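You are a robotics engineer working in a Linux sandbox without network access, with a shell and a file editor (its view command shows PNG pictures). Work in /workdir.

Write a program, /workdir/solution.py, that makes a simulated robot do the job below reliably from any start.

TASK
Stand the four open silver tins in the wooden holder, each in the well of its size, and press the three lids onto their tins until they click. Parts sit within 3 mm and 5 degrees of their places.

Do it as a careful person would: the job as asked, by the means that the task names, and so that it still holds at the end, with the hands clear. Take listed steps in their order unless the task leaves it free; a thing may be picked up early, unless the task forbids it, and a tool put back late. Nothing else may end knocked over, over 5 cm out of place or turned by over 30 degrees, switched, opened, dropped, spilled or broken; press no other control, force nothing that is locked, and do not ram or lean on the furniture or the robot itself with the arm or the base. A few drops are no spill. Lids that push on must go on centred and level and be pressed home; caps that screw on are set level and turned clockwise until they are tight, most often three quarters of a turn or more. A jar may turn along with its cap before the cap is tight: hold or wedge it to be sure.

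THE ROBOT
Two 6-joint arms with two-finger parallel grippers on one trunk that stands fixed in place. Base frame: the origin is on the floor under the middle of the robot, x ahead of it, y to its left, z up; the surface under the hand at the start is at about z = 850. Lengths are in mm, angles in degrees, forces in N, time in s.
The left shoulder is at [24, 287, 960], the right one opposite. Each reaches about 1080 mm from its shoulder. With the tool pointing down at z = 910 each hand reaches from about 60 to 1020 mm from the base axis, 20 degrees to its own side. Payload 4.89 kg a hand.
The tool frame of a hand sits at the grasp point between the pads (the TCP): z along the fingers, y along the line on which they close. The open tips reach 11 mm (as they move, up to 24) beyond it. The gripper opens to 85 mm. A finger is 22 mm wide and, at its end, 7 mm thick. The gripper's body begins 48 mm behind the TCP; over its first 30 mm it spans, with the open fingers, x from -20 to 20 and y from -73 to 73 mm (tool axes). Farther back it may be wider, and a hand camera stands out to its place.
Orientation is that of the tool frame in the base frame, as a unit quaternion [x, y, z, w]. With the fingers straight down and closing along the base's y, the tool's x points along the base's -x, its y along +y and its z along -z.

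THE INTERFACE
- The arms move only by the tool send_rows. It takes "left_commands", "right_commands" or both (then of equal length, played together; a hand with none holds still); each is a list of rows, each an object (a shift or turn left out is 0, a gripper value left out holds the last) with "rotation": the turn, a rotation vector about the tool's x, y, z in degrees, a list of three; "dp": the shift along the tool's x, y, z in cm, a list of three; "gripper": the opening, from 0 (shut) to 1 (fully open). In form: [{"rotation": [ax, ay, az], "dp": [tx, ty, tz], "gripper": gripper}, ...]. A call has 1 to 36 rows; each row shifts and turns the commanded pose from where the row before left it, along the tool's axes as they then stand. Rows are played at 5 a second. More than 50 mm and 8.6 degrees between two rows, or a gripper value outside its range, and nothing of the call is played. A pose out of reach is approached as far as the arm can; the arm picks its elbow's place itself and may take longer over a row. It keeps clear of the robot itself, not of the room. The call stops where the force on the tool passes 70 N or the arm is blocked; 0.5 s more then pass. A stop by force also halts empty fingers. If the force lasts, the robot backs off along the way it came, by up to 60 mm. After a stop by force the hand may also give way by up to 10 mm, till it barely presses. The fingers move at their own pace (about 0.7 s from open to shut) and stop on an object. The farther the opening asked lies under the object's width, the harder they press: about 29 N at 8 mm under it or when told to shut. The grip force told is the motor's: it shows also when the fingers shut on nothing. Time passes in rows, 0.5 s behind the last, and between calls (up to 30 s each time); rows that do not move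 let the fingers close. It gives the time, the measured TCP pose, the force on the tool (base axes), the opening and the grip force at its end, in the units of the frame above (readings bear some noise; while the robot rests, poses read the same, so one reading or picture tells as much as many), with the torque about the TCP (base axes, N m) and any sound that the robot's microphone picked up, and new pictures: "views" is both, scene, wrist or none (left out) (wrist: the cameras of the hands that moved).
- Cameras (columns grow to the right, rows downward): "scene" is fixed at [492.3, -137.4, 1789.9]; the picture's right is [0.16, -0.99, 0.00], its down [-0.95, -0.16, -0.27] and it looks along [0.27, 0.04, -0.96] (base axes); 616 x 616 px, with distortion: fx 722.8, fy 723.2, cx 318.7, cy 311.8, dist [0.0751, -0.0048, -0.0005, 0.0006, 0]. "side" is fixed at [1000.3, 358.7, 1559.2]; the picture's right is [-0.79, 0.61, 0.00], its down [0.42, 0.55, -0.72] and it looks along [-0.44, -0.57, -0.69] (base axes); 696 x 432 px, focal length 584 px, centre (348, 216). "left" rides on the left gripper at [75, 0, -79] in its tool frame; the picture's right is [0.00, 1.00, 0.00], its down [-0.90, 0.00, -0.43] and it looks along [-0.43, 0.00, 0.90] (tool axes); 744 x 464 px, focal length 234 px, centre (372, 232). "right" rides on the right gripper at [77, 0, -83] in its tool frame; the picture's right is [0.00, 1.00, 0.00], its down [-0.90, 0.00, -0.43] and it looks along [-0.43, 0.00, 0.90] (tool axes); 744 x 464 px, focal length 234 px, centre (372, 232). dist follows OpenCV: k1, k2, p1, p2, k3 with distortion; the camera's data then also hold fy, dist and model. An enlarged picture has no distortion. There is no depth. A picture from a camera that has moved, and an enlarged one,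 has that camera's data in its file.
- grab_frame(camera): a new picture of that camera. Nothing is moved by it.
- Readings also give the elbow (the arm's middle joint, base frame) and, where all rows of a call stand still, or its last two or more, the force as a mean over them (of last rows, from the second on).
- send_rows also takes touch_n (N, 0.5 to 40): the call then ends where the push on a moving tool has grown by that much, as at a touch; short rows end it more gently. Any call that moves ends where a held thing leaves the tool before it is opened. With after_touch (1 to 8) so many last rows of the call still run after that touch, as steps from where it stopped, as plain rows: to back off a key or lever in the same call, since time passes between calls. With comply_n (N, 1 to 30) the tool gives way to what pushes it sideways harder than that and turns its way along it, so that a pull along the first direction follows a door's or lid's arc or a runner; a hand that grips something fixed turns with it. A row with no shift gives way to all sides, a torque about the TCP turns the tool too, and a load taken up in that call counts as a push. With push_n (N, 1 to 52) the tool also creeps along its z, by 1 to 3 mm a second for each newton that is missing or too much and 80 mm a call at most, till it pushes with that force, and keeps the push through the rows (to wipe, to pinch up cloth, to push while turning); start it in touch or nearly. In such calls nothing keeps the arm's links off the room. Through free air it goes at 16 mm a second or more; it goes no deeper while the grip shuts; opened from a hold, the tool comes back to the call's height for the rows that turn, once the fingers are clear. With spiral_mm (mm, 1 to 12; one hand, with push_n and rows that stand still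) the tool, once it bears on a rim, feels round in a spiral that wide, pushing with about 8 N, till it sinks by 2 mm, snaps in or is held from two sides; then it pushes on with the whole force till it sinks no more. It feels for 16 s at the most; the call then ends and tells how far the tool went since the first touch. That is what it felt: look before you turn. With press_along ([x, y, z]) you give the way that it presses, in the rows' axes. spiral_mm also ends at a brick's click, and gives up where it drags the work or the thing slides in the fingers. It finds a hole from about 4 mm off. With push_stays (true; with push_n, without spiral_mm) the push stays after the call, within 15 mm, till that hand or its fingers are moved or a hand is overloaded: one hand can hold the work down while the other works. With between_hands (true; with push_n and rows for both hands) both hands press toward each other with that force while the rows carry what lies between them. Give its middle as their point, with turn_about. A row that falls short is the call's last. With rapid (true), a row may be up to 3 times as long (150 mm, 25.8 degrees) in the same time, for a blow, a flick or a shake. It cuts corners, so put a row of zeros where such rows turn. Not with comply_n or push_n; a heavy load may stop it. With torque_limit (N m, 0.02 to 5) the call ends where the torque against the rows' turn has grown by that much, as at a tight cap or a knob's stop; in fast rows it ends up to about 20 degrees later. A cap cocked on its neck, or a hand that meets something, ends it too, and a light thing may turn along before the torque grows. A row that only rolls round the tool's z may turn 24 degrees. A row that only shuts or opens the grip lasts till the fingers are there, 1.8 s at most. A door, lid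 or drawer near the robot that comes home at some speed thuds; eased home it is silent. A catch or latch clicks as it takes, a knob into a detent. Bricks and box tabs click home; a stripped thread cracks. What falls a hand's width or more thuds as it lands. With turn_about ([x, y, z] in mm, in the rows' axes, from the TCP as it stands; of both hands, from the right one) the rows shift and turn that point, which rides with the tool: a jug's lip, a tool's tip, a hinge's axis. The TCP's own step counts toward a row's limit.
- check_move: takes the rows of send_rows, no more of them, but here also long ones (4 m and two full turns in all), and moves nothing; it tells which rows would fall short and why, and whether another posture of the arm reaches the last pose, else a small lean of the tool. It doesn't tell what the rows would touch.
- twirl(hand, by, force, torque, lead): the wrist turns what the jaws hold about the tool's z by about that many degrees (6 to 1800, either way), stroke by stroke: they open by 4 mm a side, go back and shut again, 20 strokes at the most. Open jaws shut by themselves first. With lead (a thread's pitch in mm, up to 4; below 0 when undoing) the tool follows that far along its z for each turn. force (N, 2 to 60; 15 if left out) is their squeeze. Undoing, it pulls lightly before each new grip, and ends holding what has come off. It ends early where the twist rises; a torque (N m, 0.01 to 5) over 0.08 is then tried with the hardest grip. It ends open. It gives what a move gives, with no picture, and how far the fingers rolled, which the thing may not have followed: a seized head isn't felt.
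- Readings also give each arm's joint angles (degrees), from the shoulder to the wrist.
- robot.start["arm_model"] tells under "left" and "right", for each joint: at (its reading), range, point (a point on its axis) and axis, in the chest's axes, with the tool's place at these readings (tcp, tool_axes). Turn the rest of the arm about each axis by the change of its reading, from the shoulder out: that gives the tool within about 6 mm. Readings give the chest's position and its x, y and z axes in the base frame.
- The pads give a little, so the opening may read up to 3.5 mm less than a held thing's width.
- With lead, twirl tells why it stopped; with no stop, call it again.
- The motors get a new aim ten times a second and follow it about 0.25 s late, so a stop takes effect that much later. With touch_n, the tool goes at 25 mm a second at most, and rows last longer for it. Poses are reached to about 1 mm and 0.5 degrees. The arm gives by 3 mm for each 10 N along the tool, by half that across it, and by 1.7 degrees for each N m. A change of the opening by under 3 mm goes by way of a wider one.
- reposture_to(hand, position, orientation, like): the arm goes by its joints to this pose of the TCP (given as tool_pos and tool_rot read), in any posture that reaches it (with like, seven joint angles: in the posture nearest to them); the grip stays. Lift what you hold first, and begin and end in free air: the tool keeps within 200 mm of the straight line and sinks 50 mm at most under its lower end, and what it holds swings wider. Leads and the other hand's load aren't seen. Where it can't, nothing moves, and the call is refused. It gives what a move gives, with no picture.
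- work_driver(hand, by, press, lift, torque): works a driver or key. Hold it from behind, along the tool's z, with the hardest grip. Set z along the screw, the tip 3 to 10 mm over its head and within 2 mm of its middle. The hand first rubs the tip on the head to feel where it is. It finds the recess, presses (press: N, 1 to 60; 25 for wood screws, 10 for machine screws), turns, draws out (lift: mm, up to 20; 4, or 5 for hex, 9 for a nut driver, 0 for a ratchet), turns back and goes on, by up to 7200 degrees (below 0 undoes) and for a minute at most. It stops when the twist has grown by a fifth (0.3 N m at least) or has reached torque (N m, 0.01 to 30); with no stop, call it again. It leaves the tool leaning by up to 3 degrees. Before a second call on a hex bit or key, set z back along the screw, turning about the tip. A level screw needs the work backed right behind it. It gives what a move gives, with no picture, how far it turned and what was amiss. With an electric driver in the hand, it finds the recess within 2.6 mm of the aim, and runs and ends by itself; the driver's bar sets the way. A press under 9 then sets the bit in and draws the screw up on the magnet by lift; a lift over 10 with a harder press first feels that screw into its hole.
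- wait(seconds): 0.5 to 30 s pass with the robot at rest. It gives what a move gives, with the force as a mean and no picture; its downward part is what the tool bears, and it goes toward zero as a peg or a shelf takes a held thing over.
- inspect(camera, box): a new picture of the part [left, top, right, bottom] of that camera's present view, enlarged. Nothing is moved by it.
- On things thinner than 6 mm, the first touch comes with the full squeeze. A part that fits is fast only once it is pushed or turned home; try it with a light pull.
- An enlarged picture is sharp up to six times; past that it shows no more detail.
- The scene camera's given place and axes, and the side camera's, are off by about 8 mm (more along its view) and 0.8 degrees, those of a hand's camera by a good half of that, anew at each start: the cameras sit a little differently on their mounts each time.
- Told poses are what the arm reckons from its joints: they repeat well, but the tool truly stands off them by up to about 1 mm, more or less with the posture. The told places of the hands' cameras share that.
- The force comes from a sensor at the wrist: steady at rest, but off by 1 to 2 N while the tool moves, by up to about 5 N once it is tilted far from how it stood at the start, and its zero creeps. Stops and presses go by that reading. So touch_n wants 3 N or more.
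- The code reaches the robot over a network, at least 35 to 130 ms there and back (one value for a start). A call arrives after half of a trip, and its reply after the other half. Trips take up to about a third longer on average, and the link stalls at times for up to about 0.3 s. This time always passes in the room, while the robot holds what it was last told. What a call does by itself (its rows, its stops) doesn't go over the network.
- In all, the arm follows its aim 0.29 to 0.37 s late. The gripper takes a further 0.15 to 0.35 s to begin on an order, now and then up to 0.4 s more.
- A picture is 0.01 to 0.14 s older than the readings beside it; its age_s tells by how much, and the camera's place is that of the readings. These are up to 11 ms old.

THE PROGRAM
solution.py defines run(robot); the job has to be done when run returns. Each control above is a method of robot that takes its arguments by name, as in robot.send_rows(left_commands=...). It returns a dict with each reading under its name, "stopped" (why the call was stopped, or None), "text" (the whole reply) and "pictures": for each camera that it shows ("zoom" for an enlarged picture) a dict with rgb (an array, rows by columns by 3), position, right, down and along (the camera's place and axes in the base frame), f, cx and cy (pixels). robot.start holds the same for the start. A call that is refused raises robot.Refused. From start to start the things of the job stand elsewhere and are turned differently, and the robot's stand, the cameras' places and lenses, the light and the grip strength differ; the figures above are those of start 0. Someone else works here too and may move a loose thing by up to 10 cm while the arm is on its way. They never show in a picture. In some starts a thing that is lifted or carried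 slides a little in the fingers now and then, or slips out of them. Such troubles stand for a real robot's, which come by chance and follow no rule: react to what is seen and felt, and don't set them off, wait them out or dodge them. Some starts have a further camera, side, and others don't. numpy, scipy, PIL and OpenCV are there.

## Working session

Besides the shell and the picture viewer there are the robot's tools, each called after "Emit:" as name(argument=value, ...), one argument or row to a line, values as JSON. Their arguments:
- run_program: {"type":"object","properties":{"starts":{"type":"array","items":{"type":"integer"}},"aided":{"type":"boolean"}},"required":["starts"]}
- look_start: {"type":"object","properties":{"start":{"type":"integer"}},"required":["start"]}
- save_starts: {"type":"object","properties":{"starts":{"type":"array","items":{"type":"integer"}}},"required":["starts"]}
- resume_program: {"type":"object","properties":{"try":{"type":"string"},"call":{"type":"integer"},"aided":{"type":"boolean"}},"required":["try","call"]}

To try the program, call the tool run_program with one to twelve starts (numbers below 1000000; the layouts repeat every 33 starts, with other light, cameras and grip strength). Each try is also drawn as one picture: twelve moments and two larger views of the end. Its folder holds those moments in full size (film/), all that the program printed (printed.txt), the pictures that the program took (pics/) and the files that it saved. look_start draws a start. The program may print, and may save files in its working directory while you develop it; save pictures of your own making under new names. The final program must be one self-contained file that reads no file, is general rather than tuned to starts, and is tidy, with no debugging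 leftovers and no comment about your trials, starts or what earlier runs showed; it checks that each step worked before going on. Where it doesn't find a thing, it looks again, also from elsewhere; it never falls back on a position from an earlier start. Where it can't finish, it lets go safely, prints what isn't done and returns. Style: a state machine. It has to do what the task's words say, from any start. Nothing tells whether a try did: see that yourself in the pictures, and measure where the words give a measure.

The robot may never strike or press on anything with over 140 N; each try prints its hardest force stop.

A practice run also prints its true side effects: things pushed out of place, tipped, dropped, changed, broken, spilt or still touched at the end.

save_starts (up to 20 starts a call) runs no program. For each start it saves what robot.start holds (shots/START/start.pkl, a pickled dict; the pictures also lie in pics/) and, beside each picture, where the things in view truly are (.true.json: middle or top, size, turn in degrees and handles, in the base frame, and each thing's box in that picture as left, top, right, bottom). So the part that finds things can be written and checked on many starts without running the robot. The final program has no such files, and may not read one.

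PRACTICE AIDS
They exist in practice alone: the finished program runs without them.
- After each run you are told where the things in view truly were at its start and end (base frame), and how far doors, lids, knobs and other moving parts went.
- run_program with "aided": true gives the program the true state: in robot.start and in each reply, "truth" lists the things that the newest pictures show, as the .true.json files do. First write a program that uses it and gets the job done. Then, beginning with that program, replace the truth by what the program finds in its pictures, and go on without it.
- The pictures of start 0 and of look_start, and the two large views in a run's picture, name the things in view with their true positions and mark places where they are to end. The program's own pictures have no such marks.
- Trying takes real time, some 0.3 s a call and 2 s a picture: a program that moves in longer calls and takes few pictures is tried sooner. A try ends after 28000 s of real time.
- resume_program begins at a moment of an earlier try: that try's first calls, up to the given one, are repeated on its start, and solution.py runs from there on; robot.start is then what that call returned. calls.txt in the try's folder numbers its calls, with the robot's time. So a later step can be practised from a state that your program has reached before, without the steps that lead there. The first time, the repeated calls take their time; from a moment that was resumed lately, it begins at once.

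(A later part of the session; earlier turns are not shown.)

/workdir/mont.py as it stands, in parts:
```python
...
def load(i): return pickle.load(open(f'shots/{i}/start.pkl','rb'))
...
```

View /workdir/pics/m0.png

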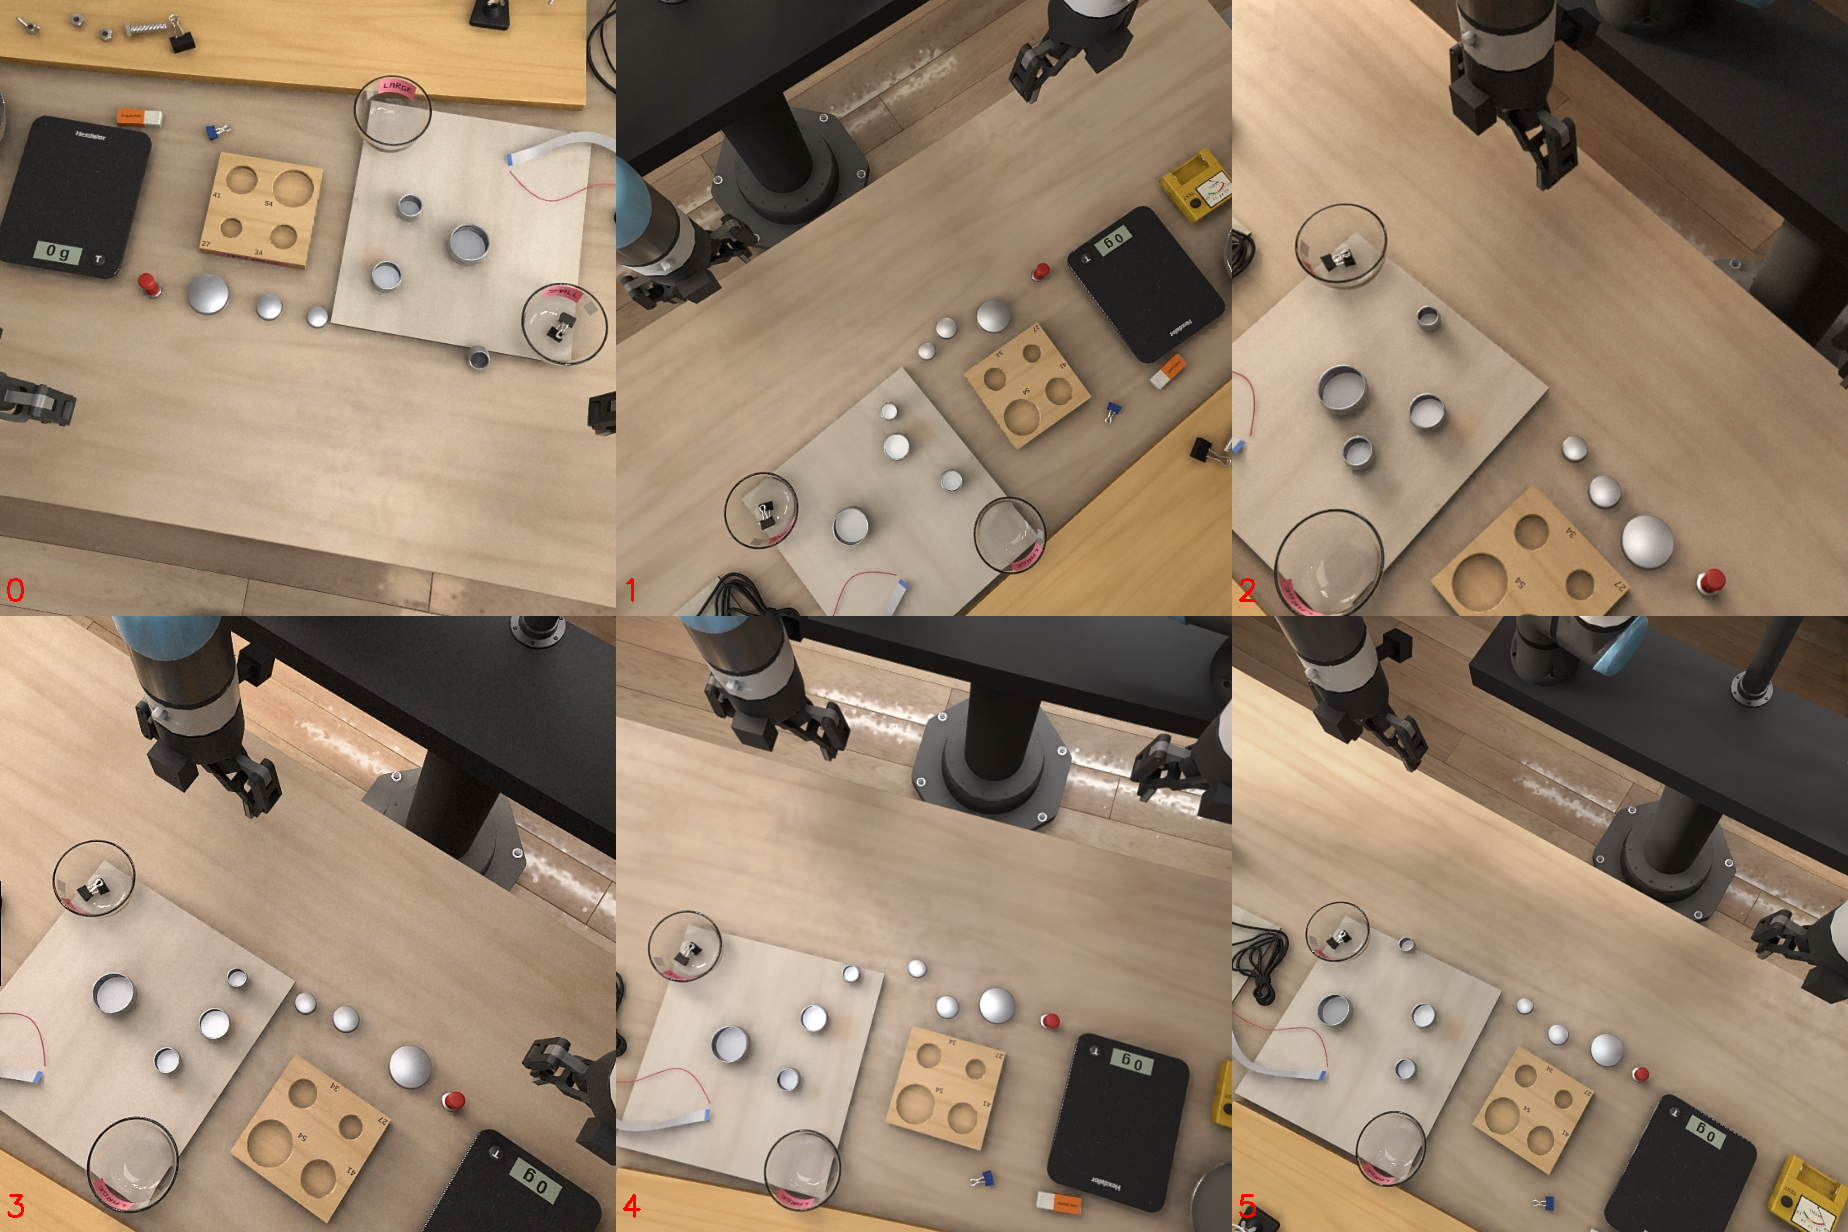

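View /workdir/pics/m6.png

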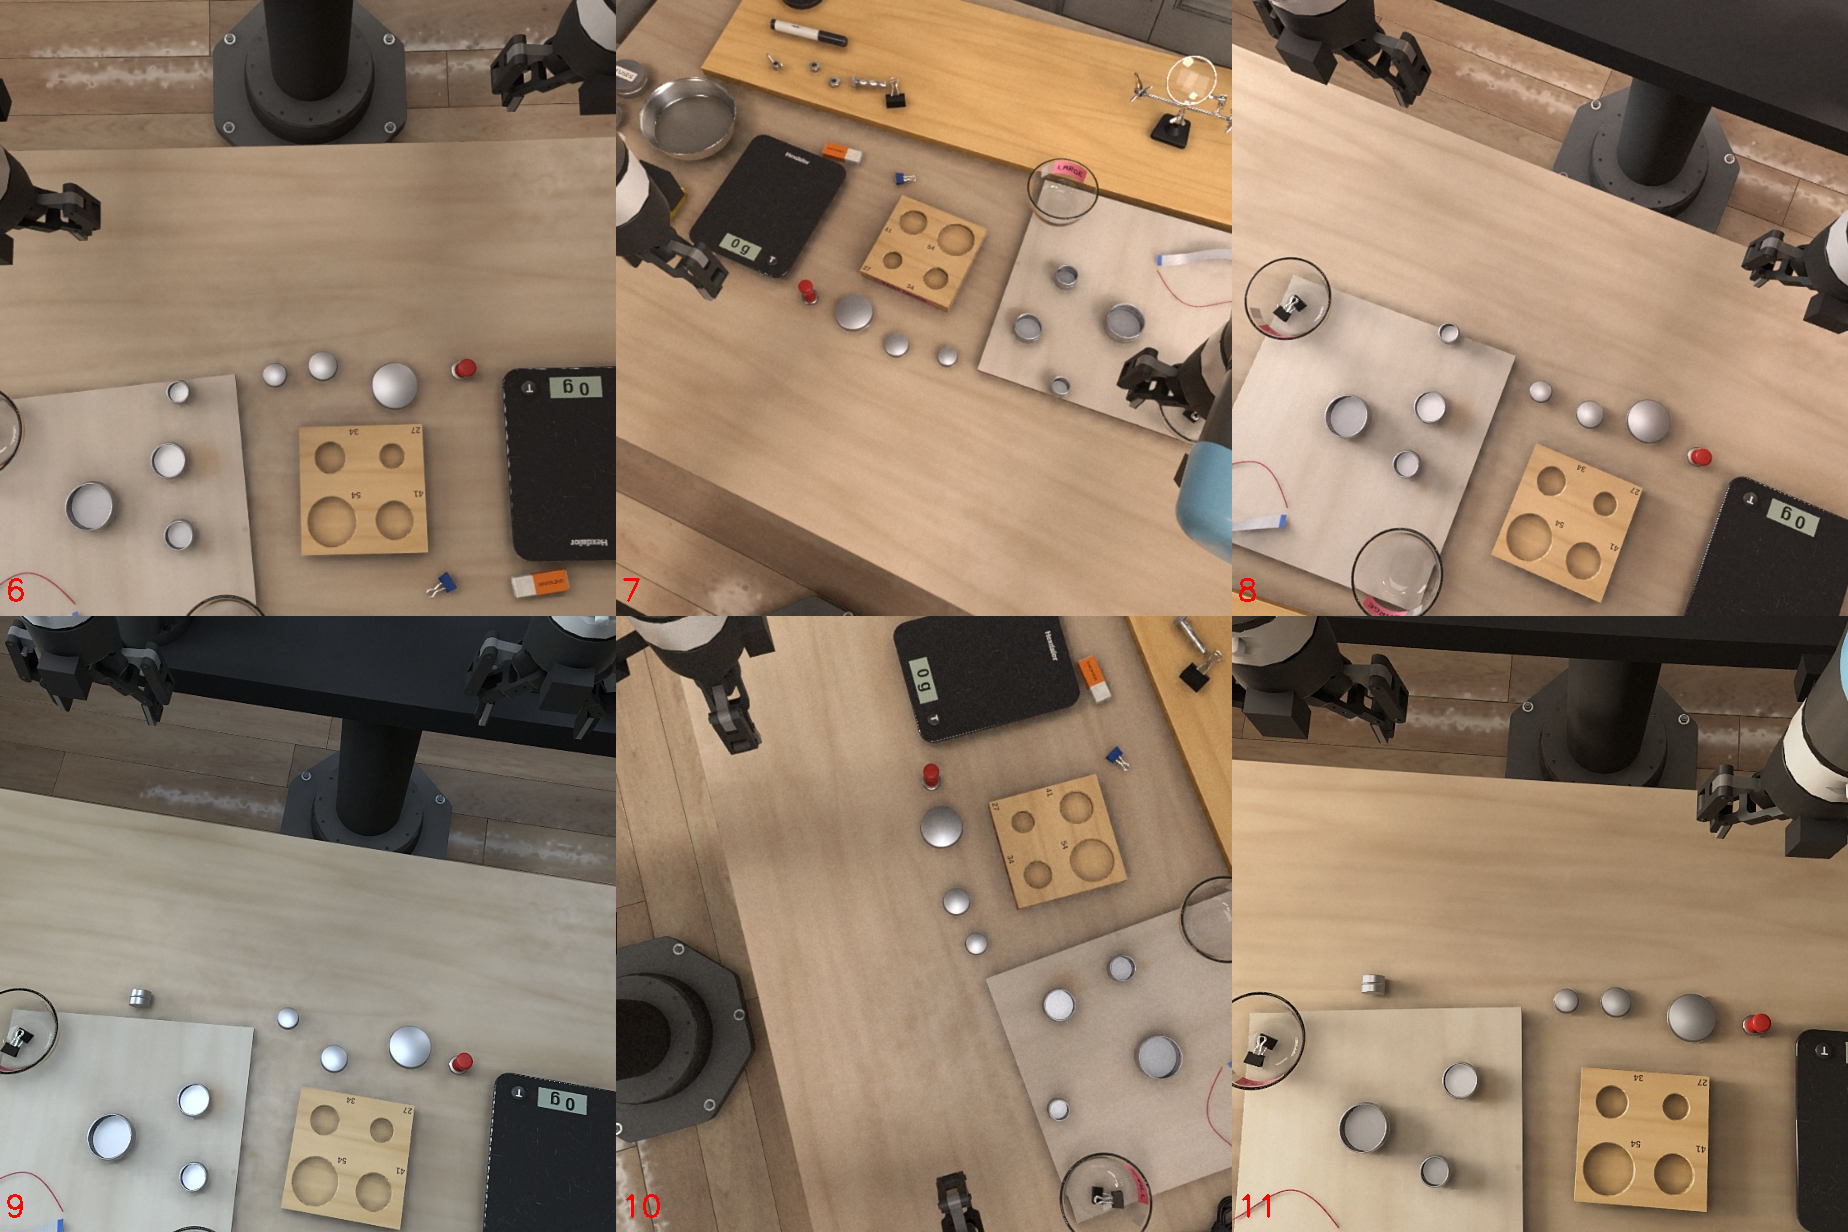

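View /workdir/pics/m12.png

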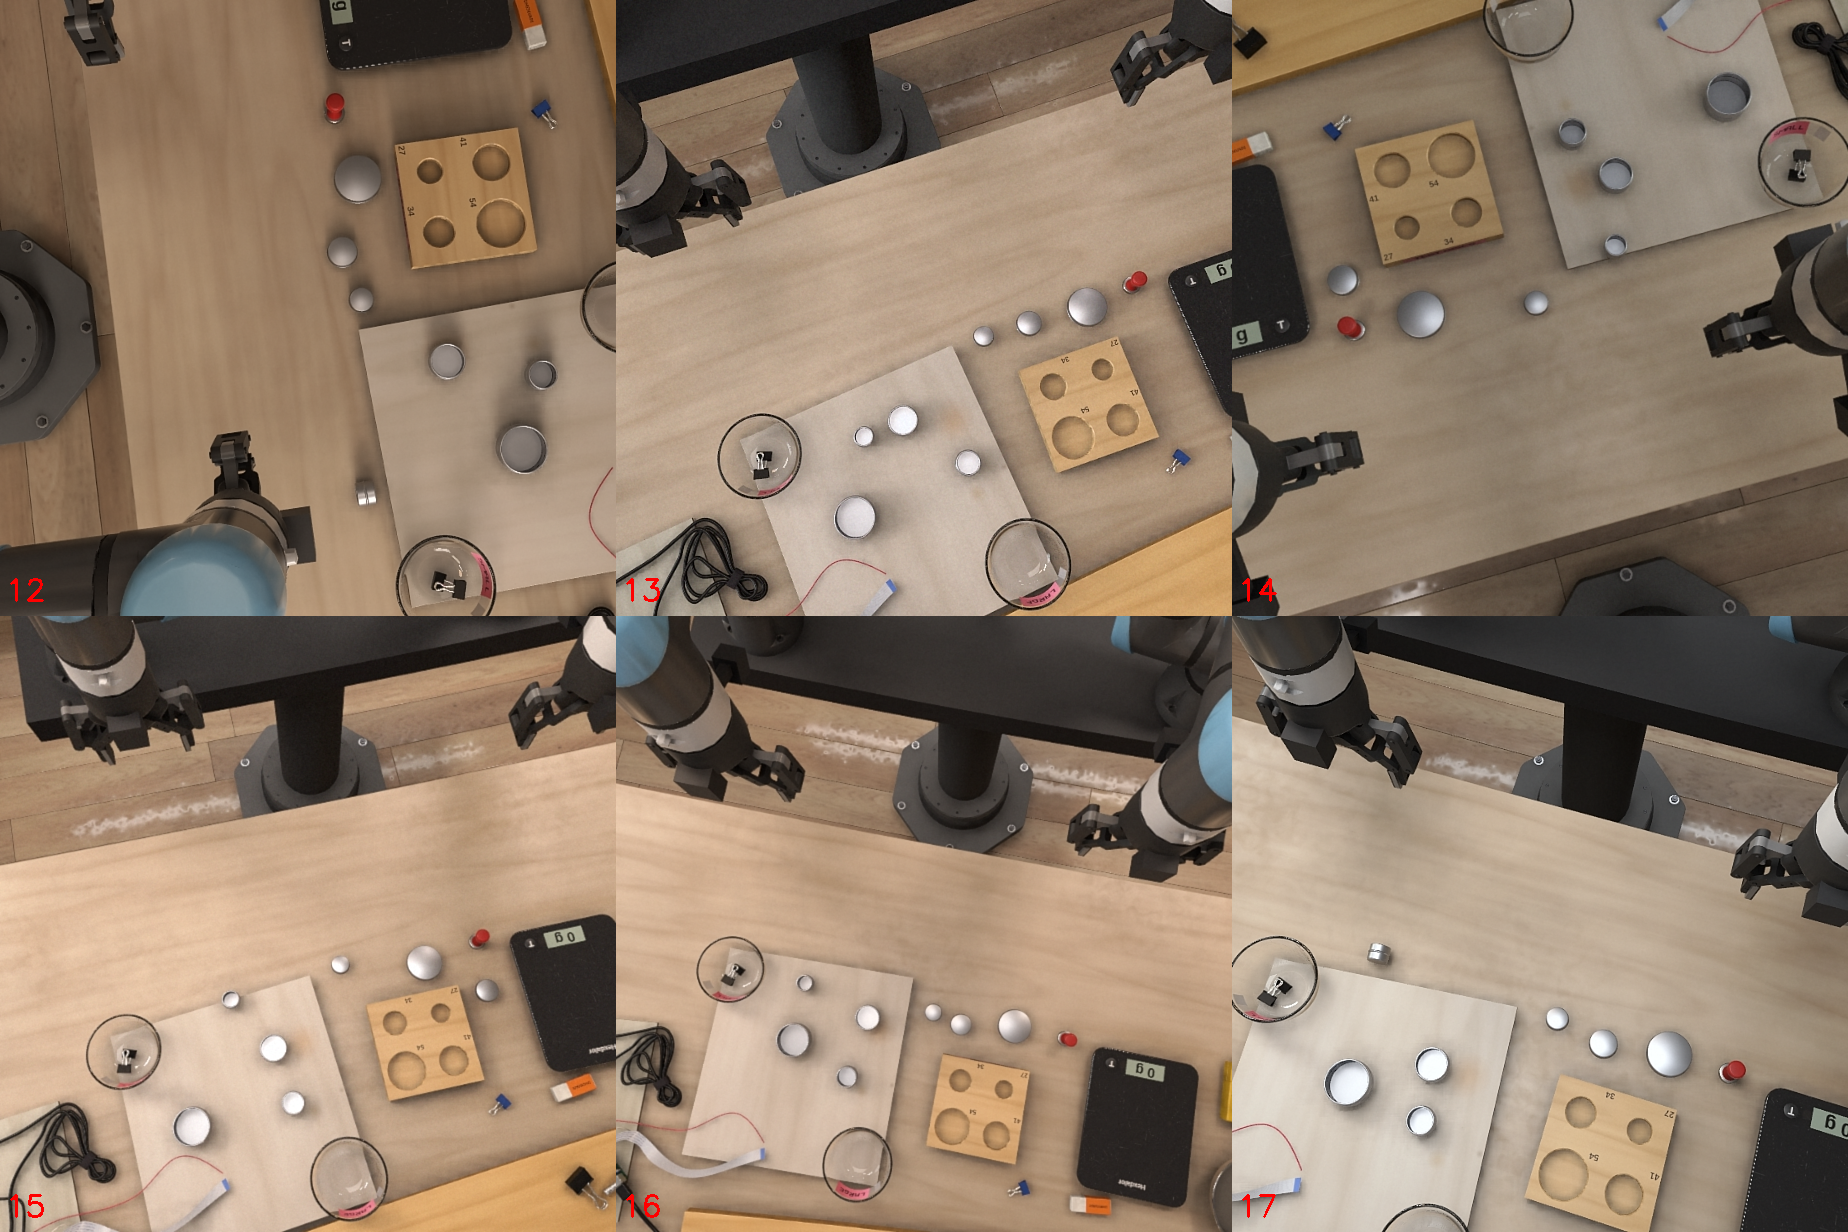

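View /workdir/pics/m18.png

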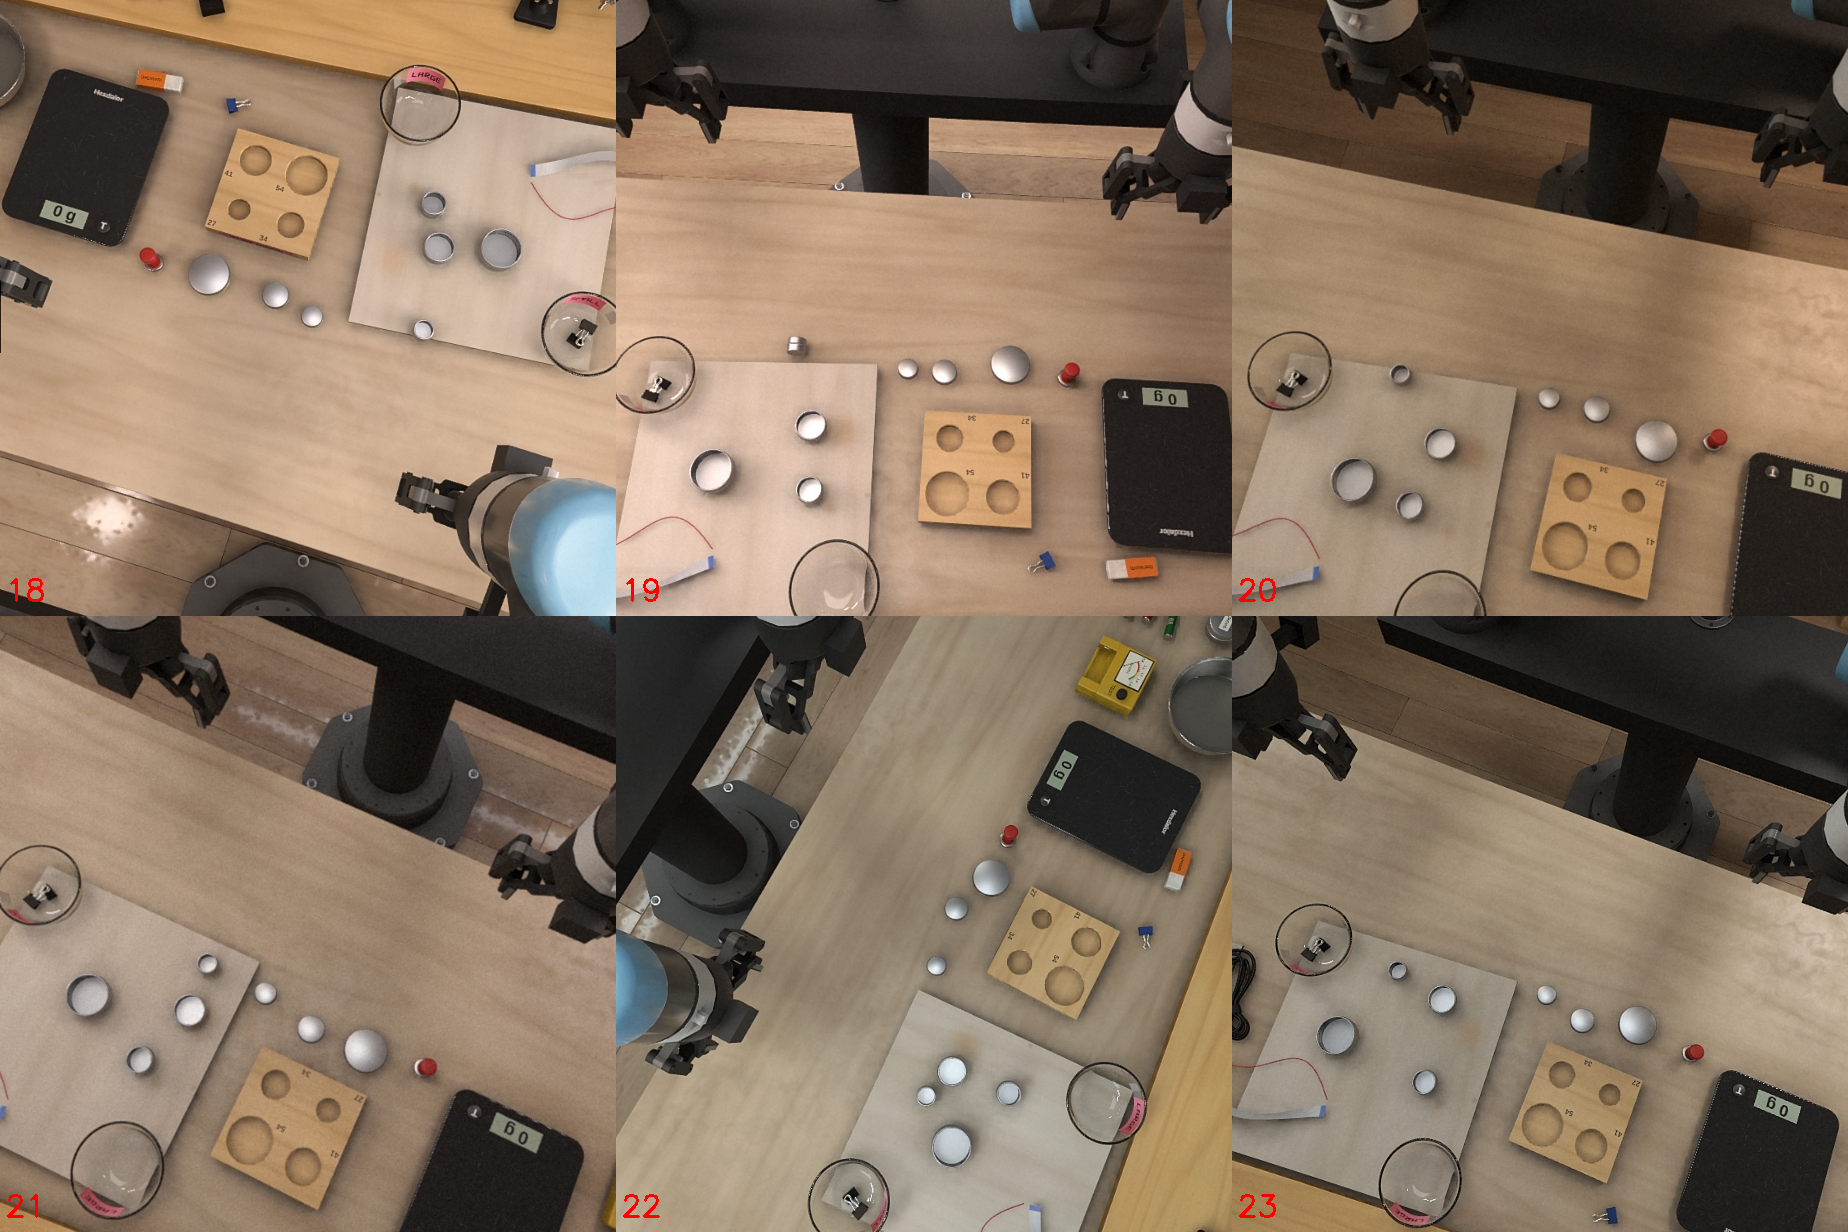

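View /workdir/pics/m24.png

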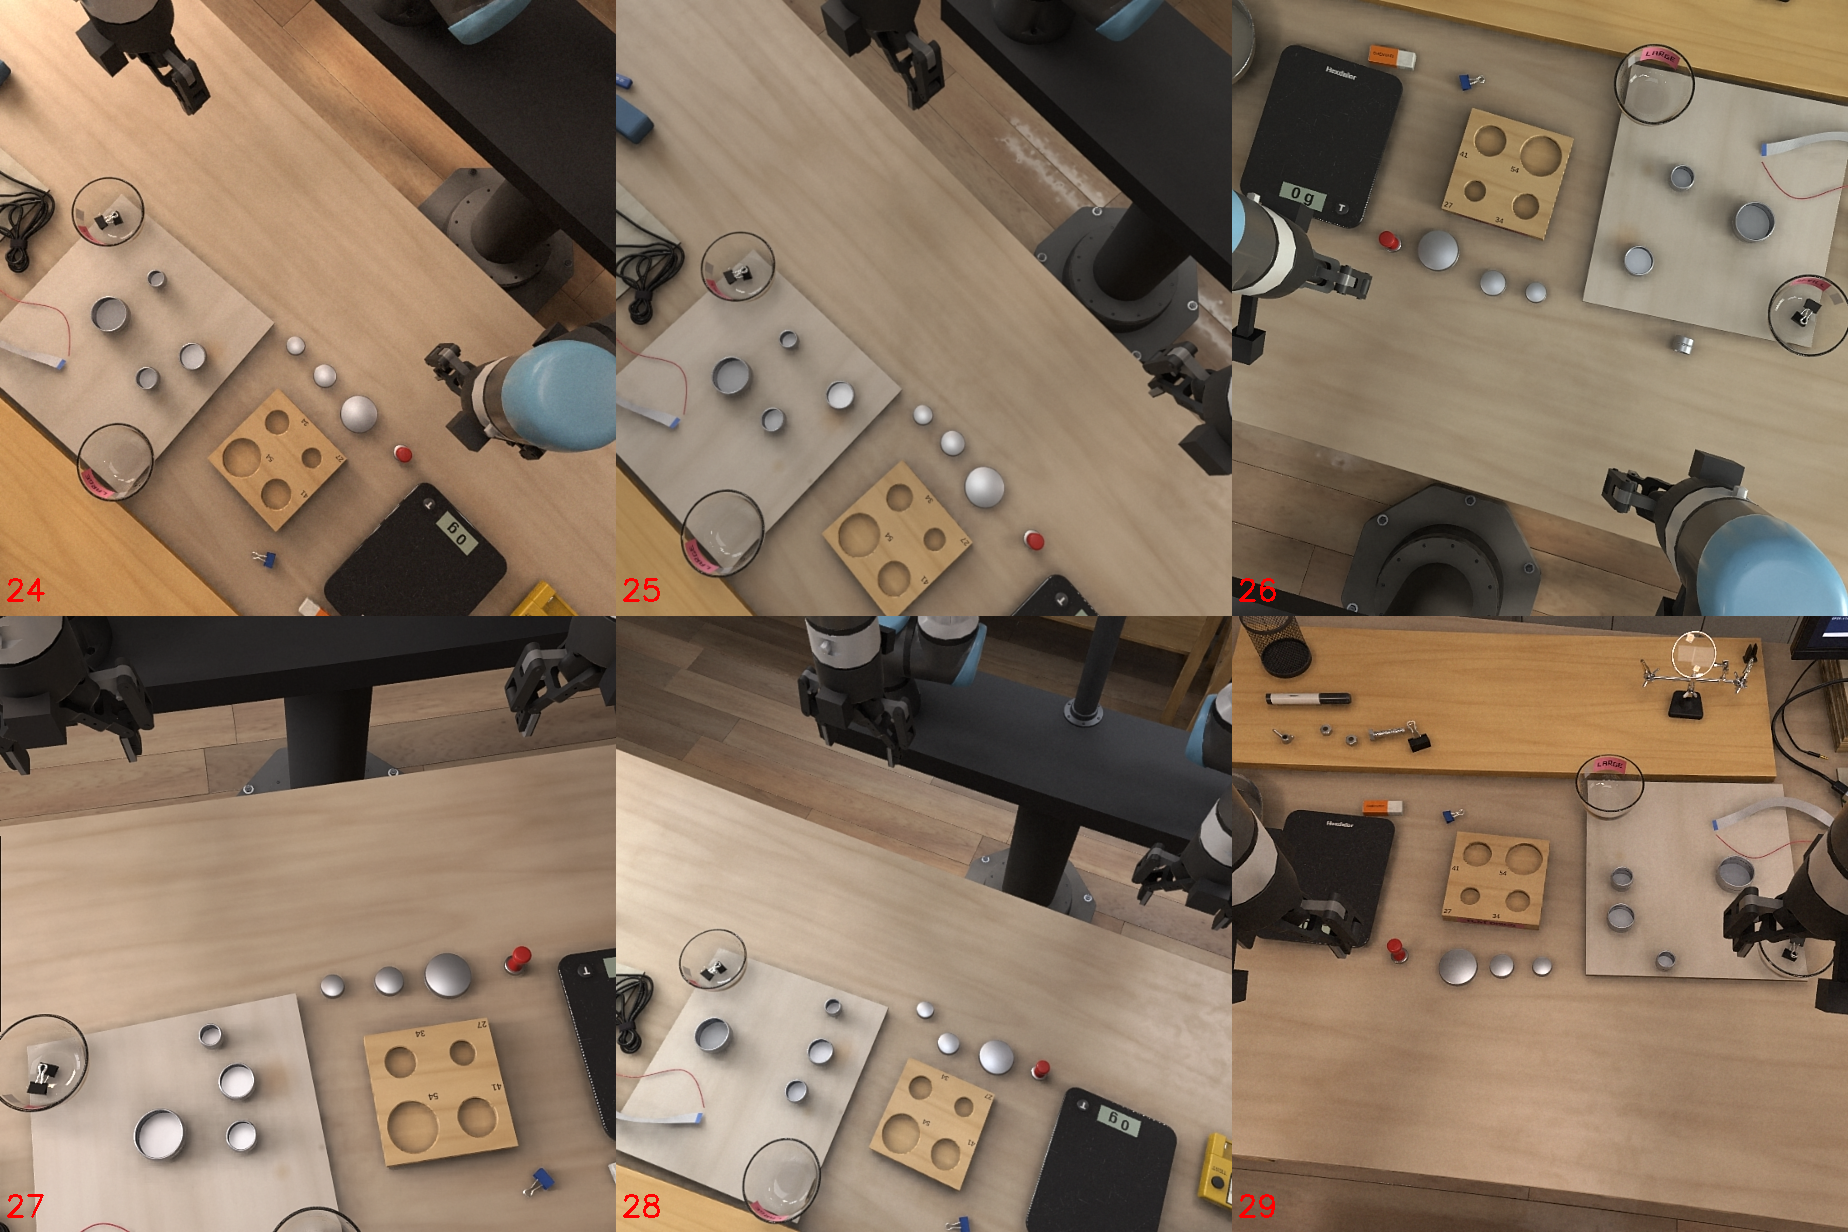

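```bash
cd /workdir; python3 - <<'E'
import json,pickle,numpy as np
names=set()
for i in range(40):
    s=pickle.load(open(f'shots/{i}/start.pkl','rb'))
    for c in ['scene','left','right','side']:
        for t in json.load(open(f'/workdir/shots/{i}/pics/000_{c}.true.json'))['things']: names.add(t['name'])
    p=s['pictures']
    print(i,s['left_tool_pos'],s['right_tool_pos'],s['chest position'],'f',p['scene']['f'],p['left']['f'],p['right']['f'],p['side']['f'],p['left']['rgb'].shape,p['scene']['position'])
print(names)
E
```

```text
0 [540.1, 150.4, 1116.4] [616.6, -435.9, 1117.9] [0.2, 0.0, 960.0] f 722.8 234.1 234.1 584.4 (464, 744, 3) [ 492.3 -137.4 1789.9]
1 [584.0, 294.3, 1175.8] [528.7, -185.6, 1096.1] [0.1, -0.0, 959.9] f 620.2 234.1 234.1 593.5 (464, 744, 3) [ 826.7  -65.5 1844.1]
2 [511.9, 228.3, 1162.4] [528.9, -187.5, 1095.9] [0.1, 0.1, 960.0] f 833.7 234.1 234.1 501.4 (464, 744, 3) [ 837.1  182.3 1754. ]
3 [607.6, 340.4, 1119.4] [545.7, -125.6, 1146.3] [-0.0, 0.1, 960.0] f 744.7 234.1 234.1 593.5 (464, 744, 3) [ 779.6  153.6 1820.1]
4 [499.9, 253.9, 1193.4] [525.9, -192.7, 1142.4] [-0.1, 0.1, 960.0] f 637.3 234.1 234.1 593.5 (464, 744, 3) [ 814.    71.  1840.9]
5 [569.2, 240.2, 1183.5] [572.5, -361.3, 1175.7] [0.1, -0.0, 960.1] f 574.0 234.1 234.1 416.0 (464, 744, 3) [ 846.    58.5 1854.9]
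6 [513.5, 224.9, 1123.8] [617.2, -266.5, 1093.2] [0.2, 0.0, 960.0] f 802.5 234.1 234.1 520.5 (464, 744, 3) [ 822.3   -9.4 1822.5]
7 [519.6, 210.0, 1128.0] [602.5, -322.7, 1109.9] [-0.0, 0.1, 959.9] f 658.4 234.1 234.1 593.5 (464, 744, 3) [ 348.8 -167.3 1759.1]
8 [516.9, 217.0, 1098.7] [497.1, -258.3, 1157.8] [0.1, 0.1, 960.0] f 719.9 234.1 234.1 505.1 (464, 744, 3) [ 760.    48.4 1805.1]
9 [451.9, 143.1, 1201.2] [483.8, -283.3, 1160.6] [-0.1, 0.0, 960.0] f 721.9 234.1 234.1 450.7 (464, 744, 3) [ 908.5   -4.4 1811.1]
10 [562.7, 211.5, 1131.4] [641.8, -342.0, 1092.6] [-0.0, 0.0, 959.9] f 736.0 234.1 234.1 586.9 (464, 744, 3) [ 669.4 -135.3 1813.1]
11 [548.5, 117.3, 1139.3] [493.0, -266.6, 1167.3] [-0.1, 0.1, 960.2] f 781.6 234.1 234.1 562.6 (464, 744, 3) [ 791.7  -60.1 1787. ]
12 [540.1, 151.1, 1139.1] [602.3, -298.0, 1127.5] [-0.1, -0.2, 959.9] f 839.7 234.1 234.1 542.3 (464, 744, 3) [ 682.5 -198.7 1817. ]
13 [596.7, 274.8, 1168.7] [577.4, -237.7, 1145.2] [0.1, 0.0, 960.0] f 687.1 234.1 234.1 593.5 (464, 744, 3) [ 866.9  -78.3 1826.8]
14 [535.4, 292.3, 1178.0] [545.8, -126.8, 1134.3] [-0.0, -0.1, 960.0] f 839.7 234.1 234.1 593.5 (464, 744, 3) [ 503.    93.  1848.4]
15 [570.7, 193.5, 1166.0] [479.3, -291.8, 1153.6] [-0.1, -0.0, 959.9] f 642.7 234.1 234.1 593.5 (464, 744, 3) [ 931.1 -183.5 1843.8]
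16 [512.1, 227.1, 1168.7] [517.4, -215.2, 1182.7] [-0.1, 0.0, 959.9] f 543.4 234.1 234.1 593.5 (464, 744, 3) [ 727.2   39.1 1784.9]
17 [554.6, 299.8, 1102.4] [536.5, -162.7, 1095.9] [-0.0, -0.0, 959.8] f 729.8 234.1 234.1 593.5 (464, 744, 3) [ 853.8  142.7 1773.6]
18 [527.4, 366.6, 1171.2] [462.2, -107.3, 1163.4] [-0.0, -0.0, 960.1] f 740.8 234.1 234.1 558.9 (464, 744, 3) [ 473.    40.7 1814.7]
19 [582.4, 372.9, 1136.8] [535.8, -165.2, 1171.6] [0.0, -0.0, 960.1] f 695.2 234.1 234.1 593.5 (464, 744, 3) [ 985.2  134.7 1793.9]
20 [509.6, 233.9, 1135.6] [522.1, -204.5, 1139.4] [0.1, -0.0, 960.1] f 701.5 234.1 234.1 593.5 (464, 744, 3) [ 955.7   64.6 1793.7]
21 [573.0, 291.3, 1116.4] [541.1, -146.2, 1129.7] [-0.1, 0.1, 960.0] f 701.2 234.1 234.1 482.4 (464, 744, 3) [ 837.3  149.2 1782.4]
22 [458.7, 120.9, 1180.4] [520.1, -209.0, 1115.7] [-0.1, 0.1, 959.9] f 641.1 234.1 234.1 593.5 (464, 744, 3) [ 721.4 -127.6 1789.8]
23 [514.0, 224.5, 1127.3] [591.3, -331.2, 1169.9] [-0.0, -0.0, 960.1] f 642.4 234.1 234.1 593.5 (464, 744, 3) [ 827.9   59.6 1806.4]
24 [550.3, 104.7, 1094.6] [545.1, -393.4, 1157.9] [-0.1, -0.1, 960.0] f 633.9 234.1 234.1 593.5 (464, 744, 3) [ 682.8  -16.4 1805.2]
25 [523.2, 201.1, 1188.6] [492.1, -268.4, 1197.9] [0.1, 0.2, 960.0] f 651.7 234.1 234.1 545.9 (464, 744, 3) [ 733.1   85.1 1815.4]
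26 [616.8, 186.2, 1091.9] [511.3, -229.5, 1159.8] [0.1, -0.1, 960.0] f 725.9 234.1 234.1 593.5 (464, 744, 3) [ 601.9  -74.  1840.4]
27 [541.0, 147.2, 1136.3] [541.1, -307.7, 1179.5] [0.1, -0.1, 959.9] f 770.8 234.1 234.1 593.5 (464, 744, 3) [ 956.1 -159.5 1761.3]
28 [541.5, 249.3, 1124.5] [520.0, -209.6, 1201.9] [-0.0, -0.1, 959.9] f 591.3 234.1 234.1 445.9 (464, 744, 3) [1001.9  106.9 1803.1]
29 [528.1, 187.5, 1169.2] [571.0, -289.7, 1175.8] [-0.0, 0.1, 960.0] f 686.3 234.1 234.1 453.7 (464, 744, 3) [ 302.9  -79.  1793.7]
30 [541.4, 251.1, 1202.1] [561.1, -234.3, 1118.6] [0.0, 0.1, 959.9] f 674.8 234.1 234.1 593.5 (464, 744, 3) [ 945.   93. 1782.]
31 [512.1, 228.2, 1166.0] [378.9, -626.8, 1125.3] [0.1, -0.1, 960.1] f 524.5 234.1 234.1 593.5 (464, 744, 3) [ 785.6  -12.8 1969. ]
32 [515.1, 221.9, 1098.6] [609.0, -162.6, 1095.4] [-0.0, 0.0, 960.0] f 718.8 234.1 234.1 593.5 (464, 744, 3) [1025.5  -43.4 1781.8]
33 [463.7, 100.7, 1200.0] [484.4, -282.2, 1170.7] [0.2, -0.1, 960.0] f 696.2 234.1 234.1 481.3 (464, 744, 3) [ 779.  -139.2 1828.1]
34 [567.7, 171.8, 1155.1] [525.8, -195.5, 1114.4] [-0.0, -0.3, 959.8] f 717.2 234.1 234.1 593.5 (464, 744, 3) [ 968.6 -106.6 1768.1]
35 [570.9, 252.9, 1103.3] [490.1, -272.1, 1193.5] [0.1, 0.2, 960.1] f 707.9 234.1 234.1 545.7 (464, 744, 3) [ 386.9  104.8 1761.6]
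36 [576.5, 369.7, 1191.6] [546.9, -122.4, 1140.7] [-0.0, 0.1, 960.0] f 682.8 234.1 234.1 593.5 (464, 744, 3) [ 819.6   11.5 1822.4]
37 [576.9, 252.9, 1108.8] [499.7, -253.2, 1163.0] [-0.1, -0.1, 960.1] f 652.5 234.1 234.1 593.5 (464, 744, 3) [ 792.4   78.  1842.3]
38 [544.7, 131.4, 1126.0] [583.1, -246.6, 1131.6] [-0.2, 0.1, 959.9] f 792.7 234.1 234.1 593.5 (464, 744, 3) [ 681.6 -387.2 1788.1]
39 [517.2, 216.5, 1131.9] [509.9, -231.6, 1124.5] [0.2, 0.0, 960.1] f 622.3 234.1 234.1 462.6 (464, 744, 3) [ 754.    38.  1822.8]
{'large silver lid', 'tiny silver lid', 'small binder clip', 'kitchen scale tare button', 'small binder clip jaw', 'silver disc tin', 'glass bowl', 'pick-up magnet', 'plywood base board', 'tiny silver tin', 'blue binder clip jaw', 'cell tester test button', 'cell tester spring contact', 'large silver tin', 'small binder clip lever', 'small silver lid', 'wooden disc holder', 'cell tester', 'small silver tin', 'kitchen scale'}
```

```bash
cd /workdir; python3 - <<'E'
import json,pickle,numpy as np
for i in range(40):
    d={}
    for c in ['scene','left','right','side']:
        for t in json.load(open(f'/workdir/shots/{i}/pics/000_{c}.true.json'))['things']: d[t['name']]=(c,t)
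    for n in ['wooden disc holder','plywood base board']:
        if n in d: print(i,d[n])
    t=d['tiny silver tin'][1]
    if t['tilt']: print('   ',i,t)
E
```

```text
    0 {'name': 'tiny silver tin', 'centre': [720.0, -320.0, 866.0], 'size': [27.0, 27.0, 21.0], 'yaw': -80.0, 'tilt': 37, 'foot_top_z': [848.0, 884.0], 'box': [230, 205, 249, 223]}
6 ('side', {'name': 'plywood base board', 'centre': [919.0, -245.0, 856.0], 'size': [315.0, 335.0, 12.0], 'yaw': -85.0, 'tilt': 0, 'foot_top_z': [850.0, 862.0], 'box': [149, 276, 399, 432]})
7 ('side', {'name': 'plywood base board', 'centre': [819.0, -245.0, 856.0], 'size': [315.0, 335.0, 12.0], 'yaw': -85.0, 'tilt': 0, 'foot_top_z': [850.0, 862.0], 'box': [32, 256, 306, 432]})
    9 {'name': 'tiny silver tin', 'centre': [725.0, -258.0, 863.0], 'size': [27.0, 27.0, 21.0], 'yaw': 94.0, 'tilt': 89, 'foot_top_z': [844.0, 881.0], 'box': [326, 317, 343, 336]}
11 ('side', {'name': 'wooden disc holder', 'centre': [825.0, 45.0, 861.0], 'size': [144.0, 144.0, 22.0], 'yaw': -90.0, 'tilt': 0, 'foot_top_z': [850.0, 872.0], 'box': [404, 314, 537, 414]})
    11 {'name': 'tiny silver tin', 'centre': [674.0, -278.0, 863.0], 'size': [27.0, 27.0, 21.0], 'yaw': 93.0, 'tilt': 89, 'foot_top_z': [847.0, 879.0], 'box': [225, 268, 244, 290]}
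    12 {'name': 'tiny silver tin', 'centre': [712.0, -324.0, 863.0], 'size': [27.0, 27.0, 21.0], 'yaw': -89.0, 'tilt': 89, 'foot_top_z': [844.0, 881.0], 'box': [221, 258, 238, 278]}
    17 {'name': 'tiny silver tin', 'centre': [674.0, -142.0, 863.0], 'size': [27.0, 27.0, 21.0], 'yaw': -85.0, 'tilt': 89, 'foot_top_z': [844.0, 881.0], 'box': [276, 197, 293, 214]}
    19 {'name': 'tiny silver tin', 'centre': [669.0, -64.0, 863.0], 'size': [27.0, 27.0, 21.0], 'yaw': -89.0, 'tilt': 89, 'foot_top_z': [848.0, 878.0], 'box': [309, 263, 325, 279]}
22 ('side', {'name': 'plywood base board', 'centre': [853.0, -243.0, 856.0], 'size': [315.0, 335.0, 12.0], 'yaw': -87.0, 'tilt': 0, 'foot_top_z': [850.0, 862.0], 'box': [0, 216, 320, 432]})
26 ('side', {'name': 'wooden disc holder', 'centre': [825.0, 45.0, 861.0], 'size': [144.0, 144.0, 22.0], 'yaw': -90.0, 'tilt': 0, 'foot_top_z': [850.0, 872.0], 'box': [387, 313, 508, 416]})
    26 {'name': 'tiny silver tin', 'centre': [670.0, -250.0, 863.0], 'size': [27.0, 27.0, 21.0], 'yaw': 90.0, 'tilt': 89, 'foot_top_z': [844.0, 881.0], 'box': [235, 261, 255, 282]}
29 ('side', {'name': 'plywood base board', 'centre': [819.0, -245.0, 856.0], 'size': [315.0, 335.0, 12.0], 'yaw': -85.0, 'tilt': 0, 'foot_top_z': [850.0, 862.0], 'box': [230, 242, 500, 432]})
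    33 {'name': 'tiny silver tin', 'centre': [720.0, -320.0, 866.0], 'size': [27.0, 27.0, 21.0], 'yaw': -80.0, 'tilt': 37, 'foot_top_z': [848.0, 884.0], 'box': [243, 301, 262, 318]}
35 ('side', {'name': 'wooden disc holder', 'centre': [775.0, 95.0, 861.0], 'size': [144.0, 144.0, 22.0], 'yaw': -90.0, 'tilt': 0, 'foot_top_z': [850.0, 872.0], 'box': [396, 280, 517, 385]})
```

Emit:
look_start(
  start=9,
)

```text
clock: 0.0
left_tool_pos: [451.9, 143.1, 1201.2]
left_tool_rot: [0.0, 1.0, -0.001, 0.0]
left_ft_force: [0.0, 0.0, 0.0]
left_ft_torque: [0.0, 0.0, 0.0]
left_width: 85.3
left_gripper_force: 0.1
left_joint angles: [19.0, -3.6, 0.0, 84.9, 81.3, 89.9, 19.0]
left_elbow: [33.0, 422.0, 1384.1]
right_tool_pos: [483.8, -283.3, 1160.6]
right_tool_rot: [0.0, 1.0, 0.0, 0.0]
right_ft_force: [0.0, 0.0, 0.0]
right_ft_torque: [0.0, 0.0, 0.0]
right_width: 85.3
right_gripper_force: 0.1
right_joint angles: [0.4, -9.1, 0.0, 95.7, 86.7, 90.0, 0.4]
right_elbow: [-7.0, -413.2, 1380.0]
chest position: [-0.1, 0.0, 960.0]
chest axes: [[1.0, 0.0, 0.0], [0.0, 1.0, 0.0], [0.0, 0.0, 1.0]]
pictures: runs/003_start9/pics/000_scene.png, runs/003_start9/pics/000_right.png, runs/003_start9/pics/000_left.png, runs/003_start9/pics/000_side.png
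```

View /workdir/runs/003_start9/pics/000_scene.png

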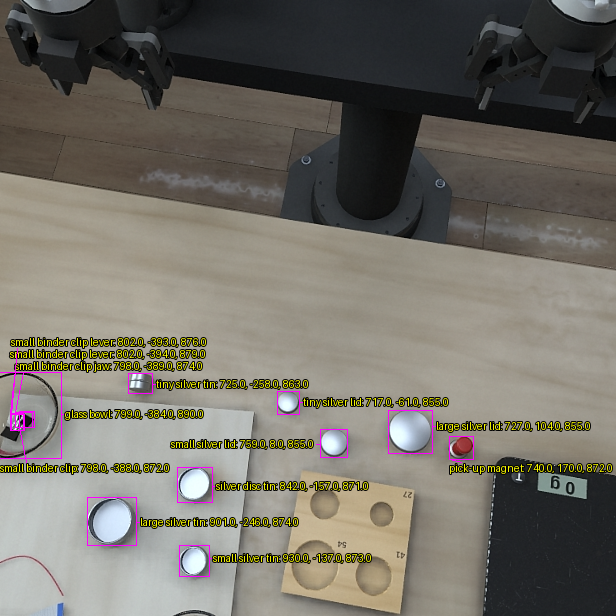

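```bash
cd /workdir; python3 - <<'E'
import json,pickle,numpy as np,cv2
rows=[]
for i in [0,33,9,11,12,17,19,26]:
    s=pickle.load(open(f'shots/{i}/start.pkl','rb'))
    r=[]
    for c in ['scene','side','left','right']:
        im=s['pictures'][c]['rgb']
        ts=[t for t in json.load(open(f'/workdir/shots/{i}/pics/000_{c}.true.json'))['things'] if t['name']=='tiny silver tin']
        if ts:
            b=ts[0]['box'];cx=(b[0]+b[2])/2;cy=(b[1]+b[3])/2
            p=cv2.getRectSubPix(im,(50,50),(cx,cy))
            r.append(cv2.resize(p,(200,200),interpolation=cv2.INTER_CUBIC))
        else: r.append(np.zeros((200,200,3),np.uint8))
    rows.append(np.vstack(r))
cv2.imwrite('pics/tiny.png',np.hstack(rows)[...,::-1])
E
```

```text
(no output)
```

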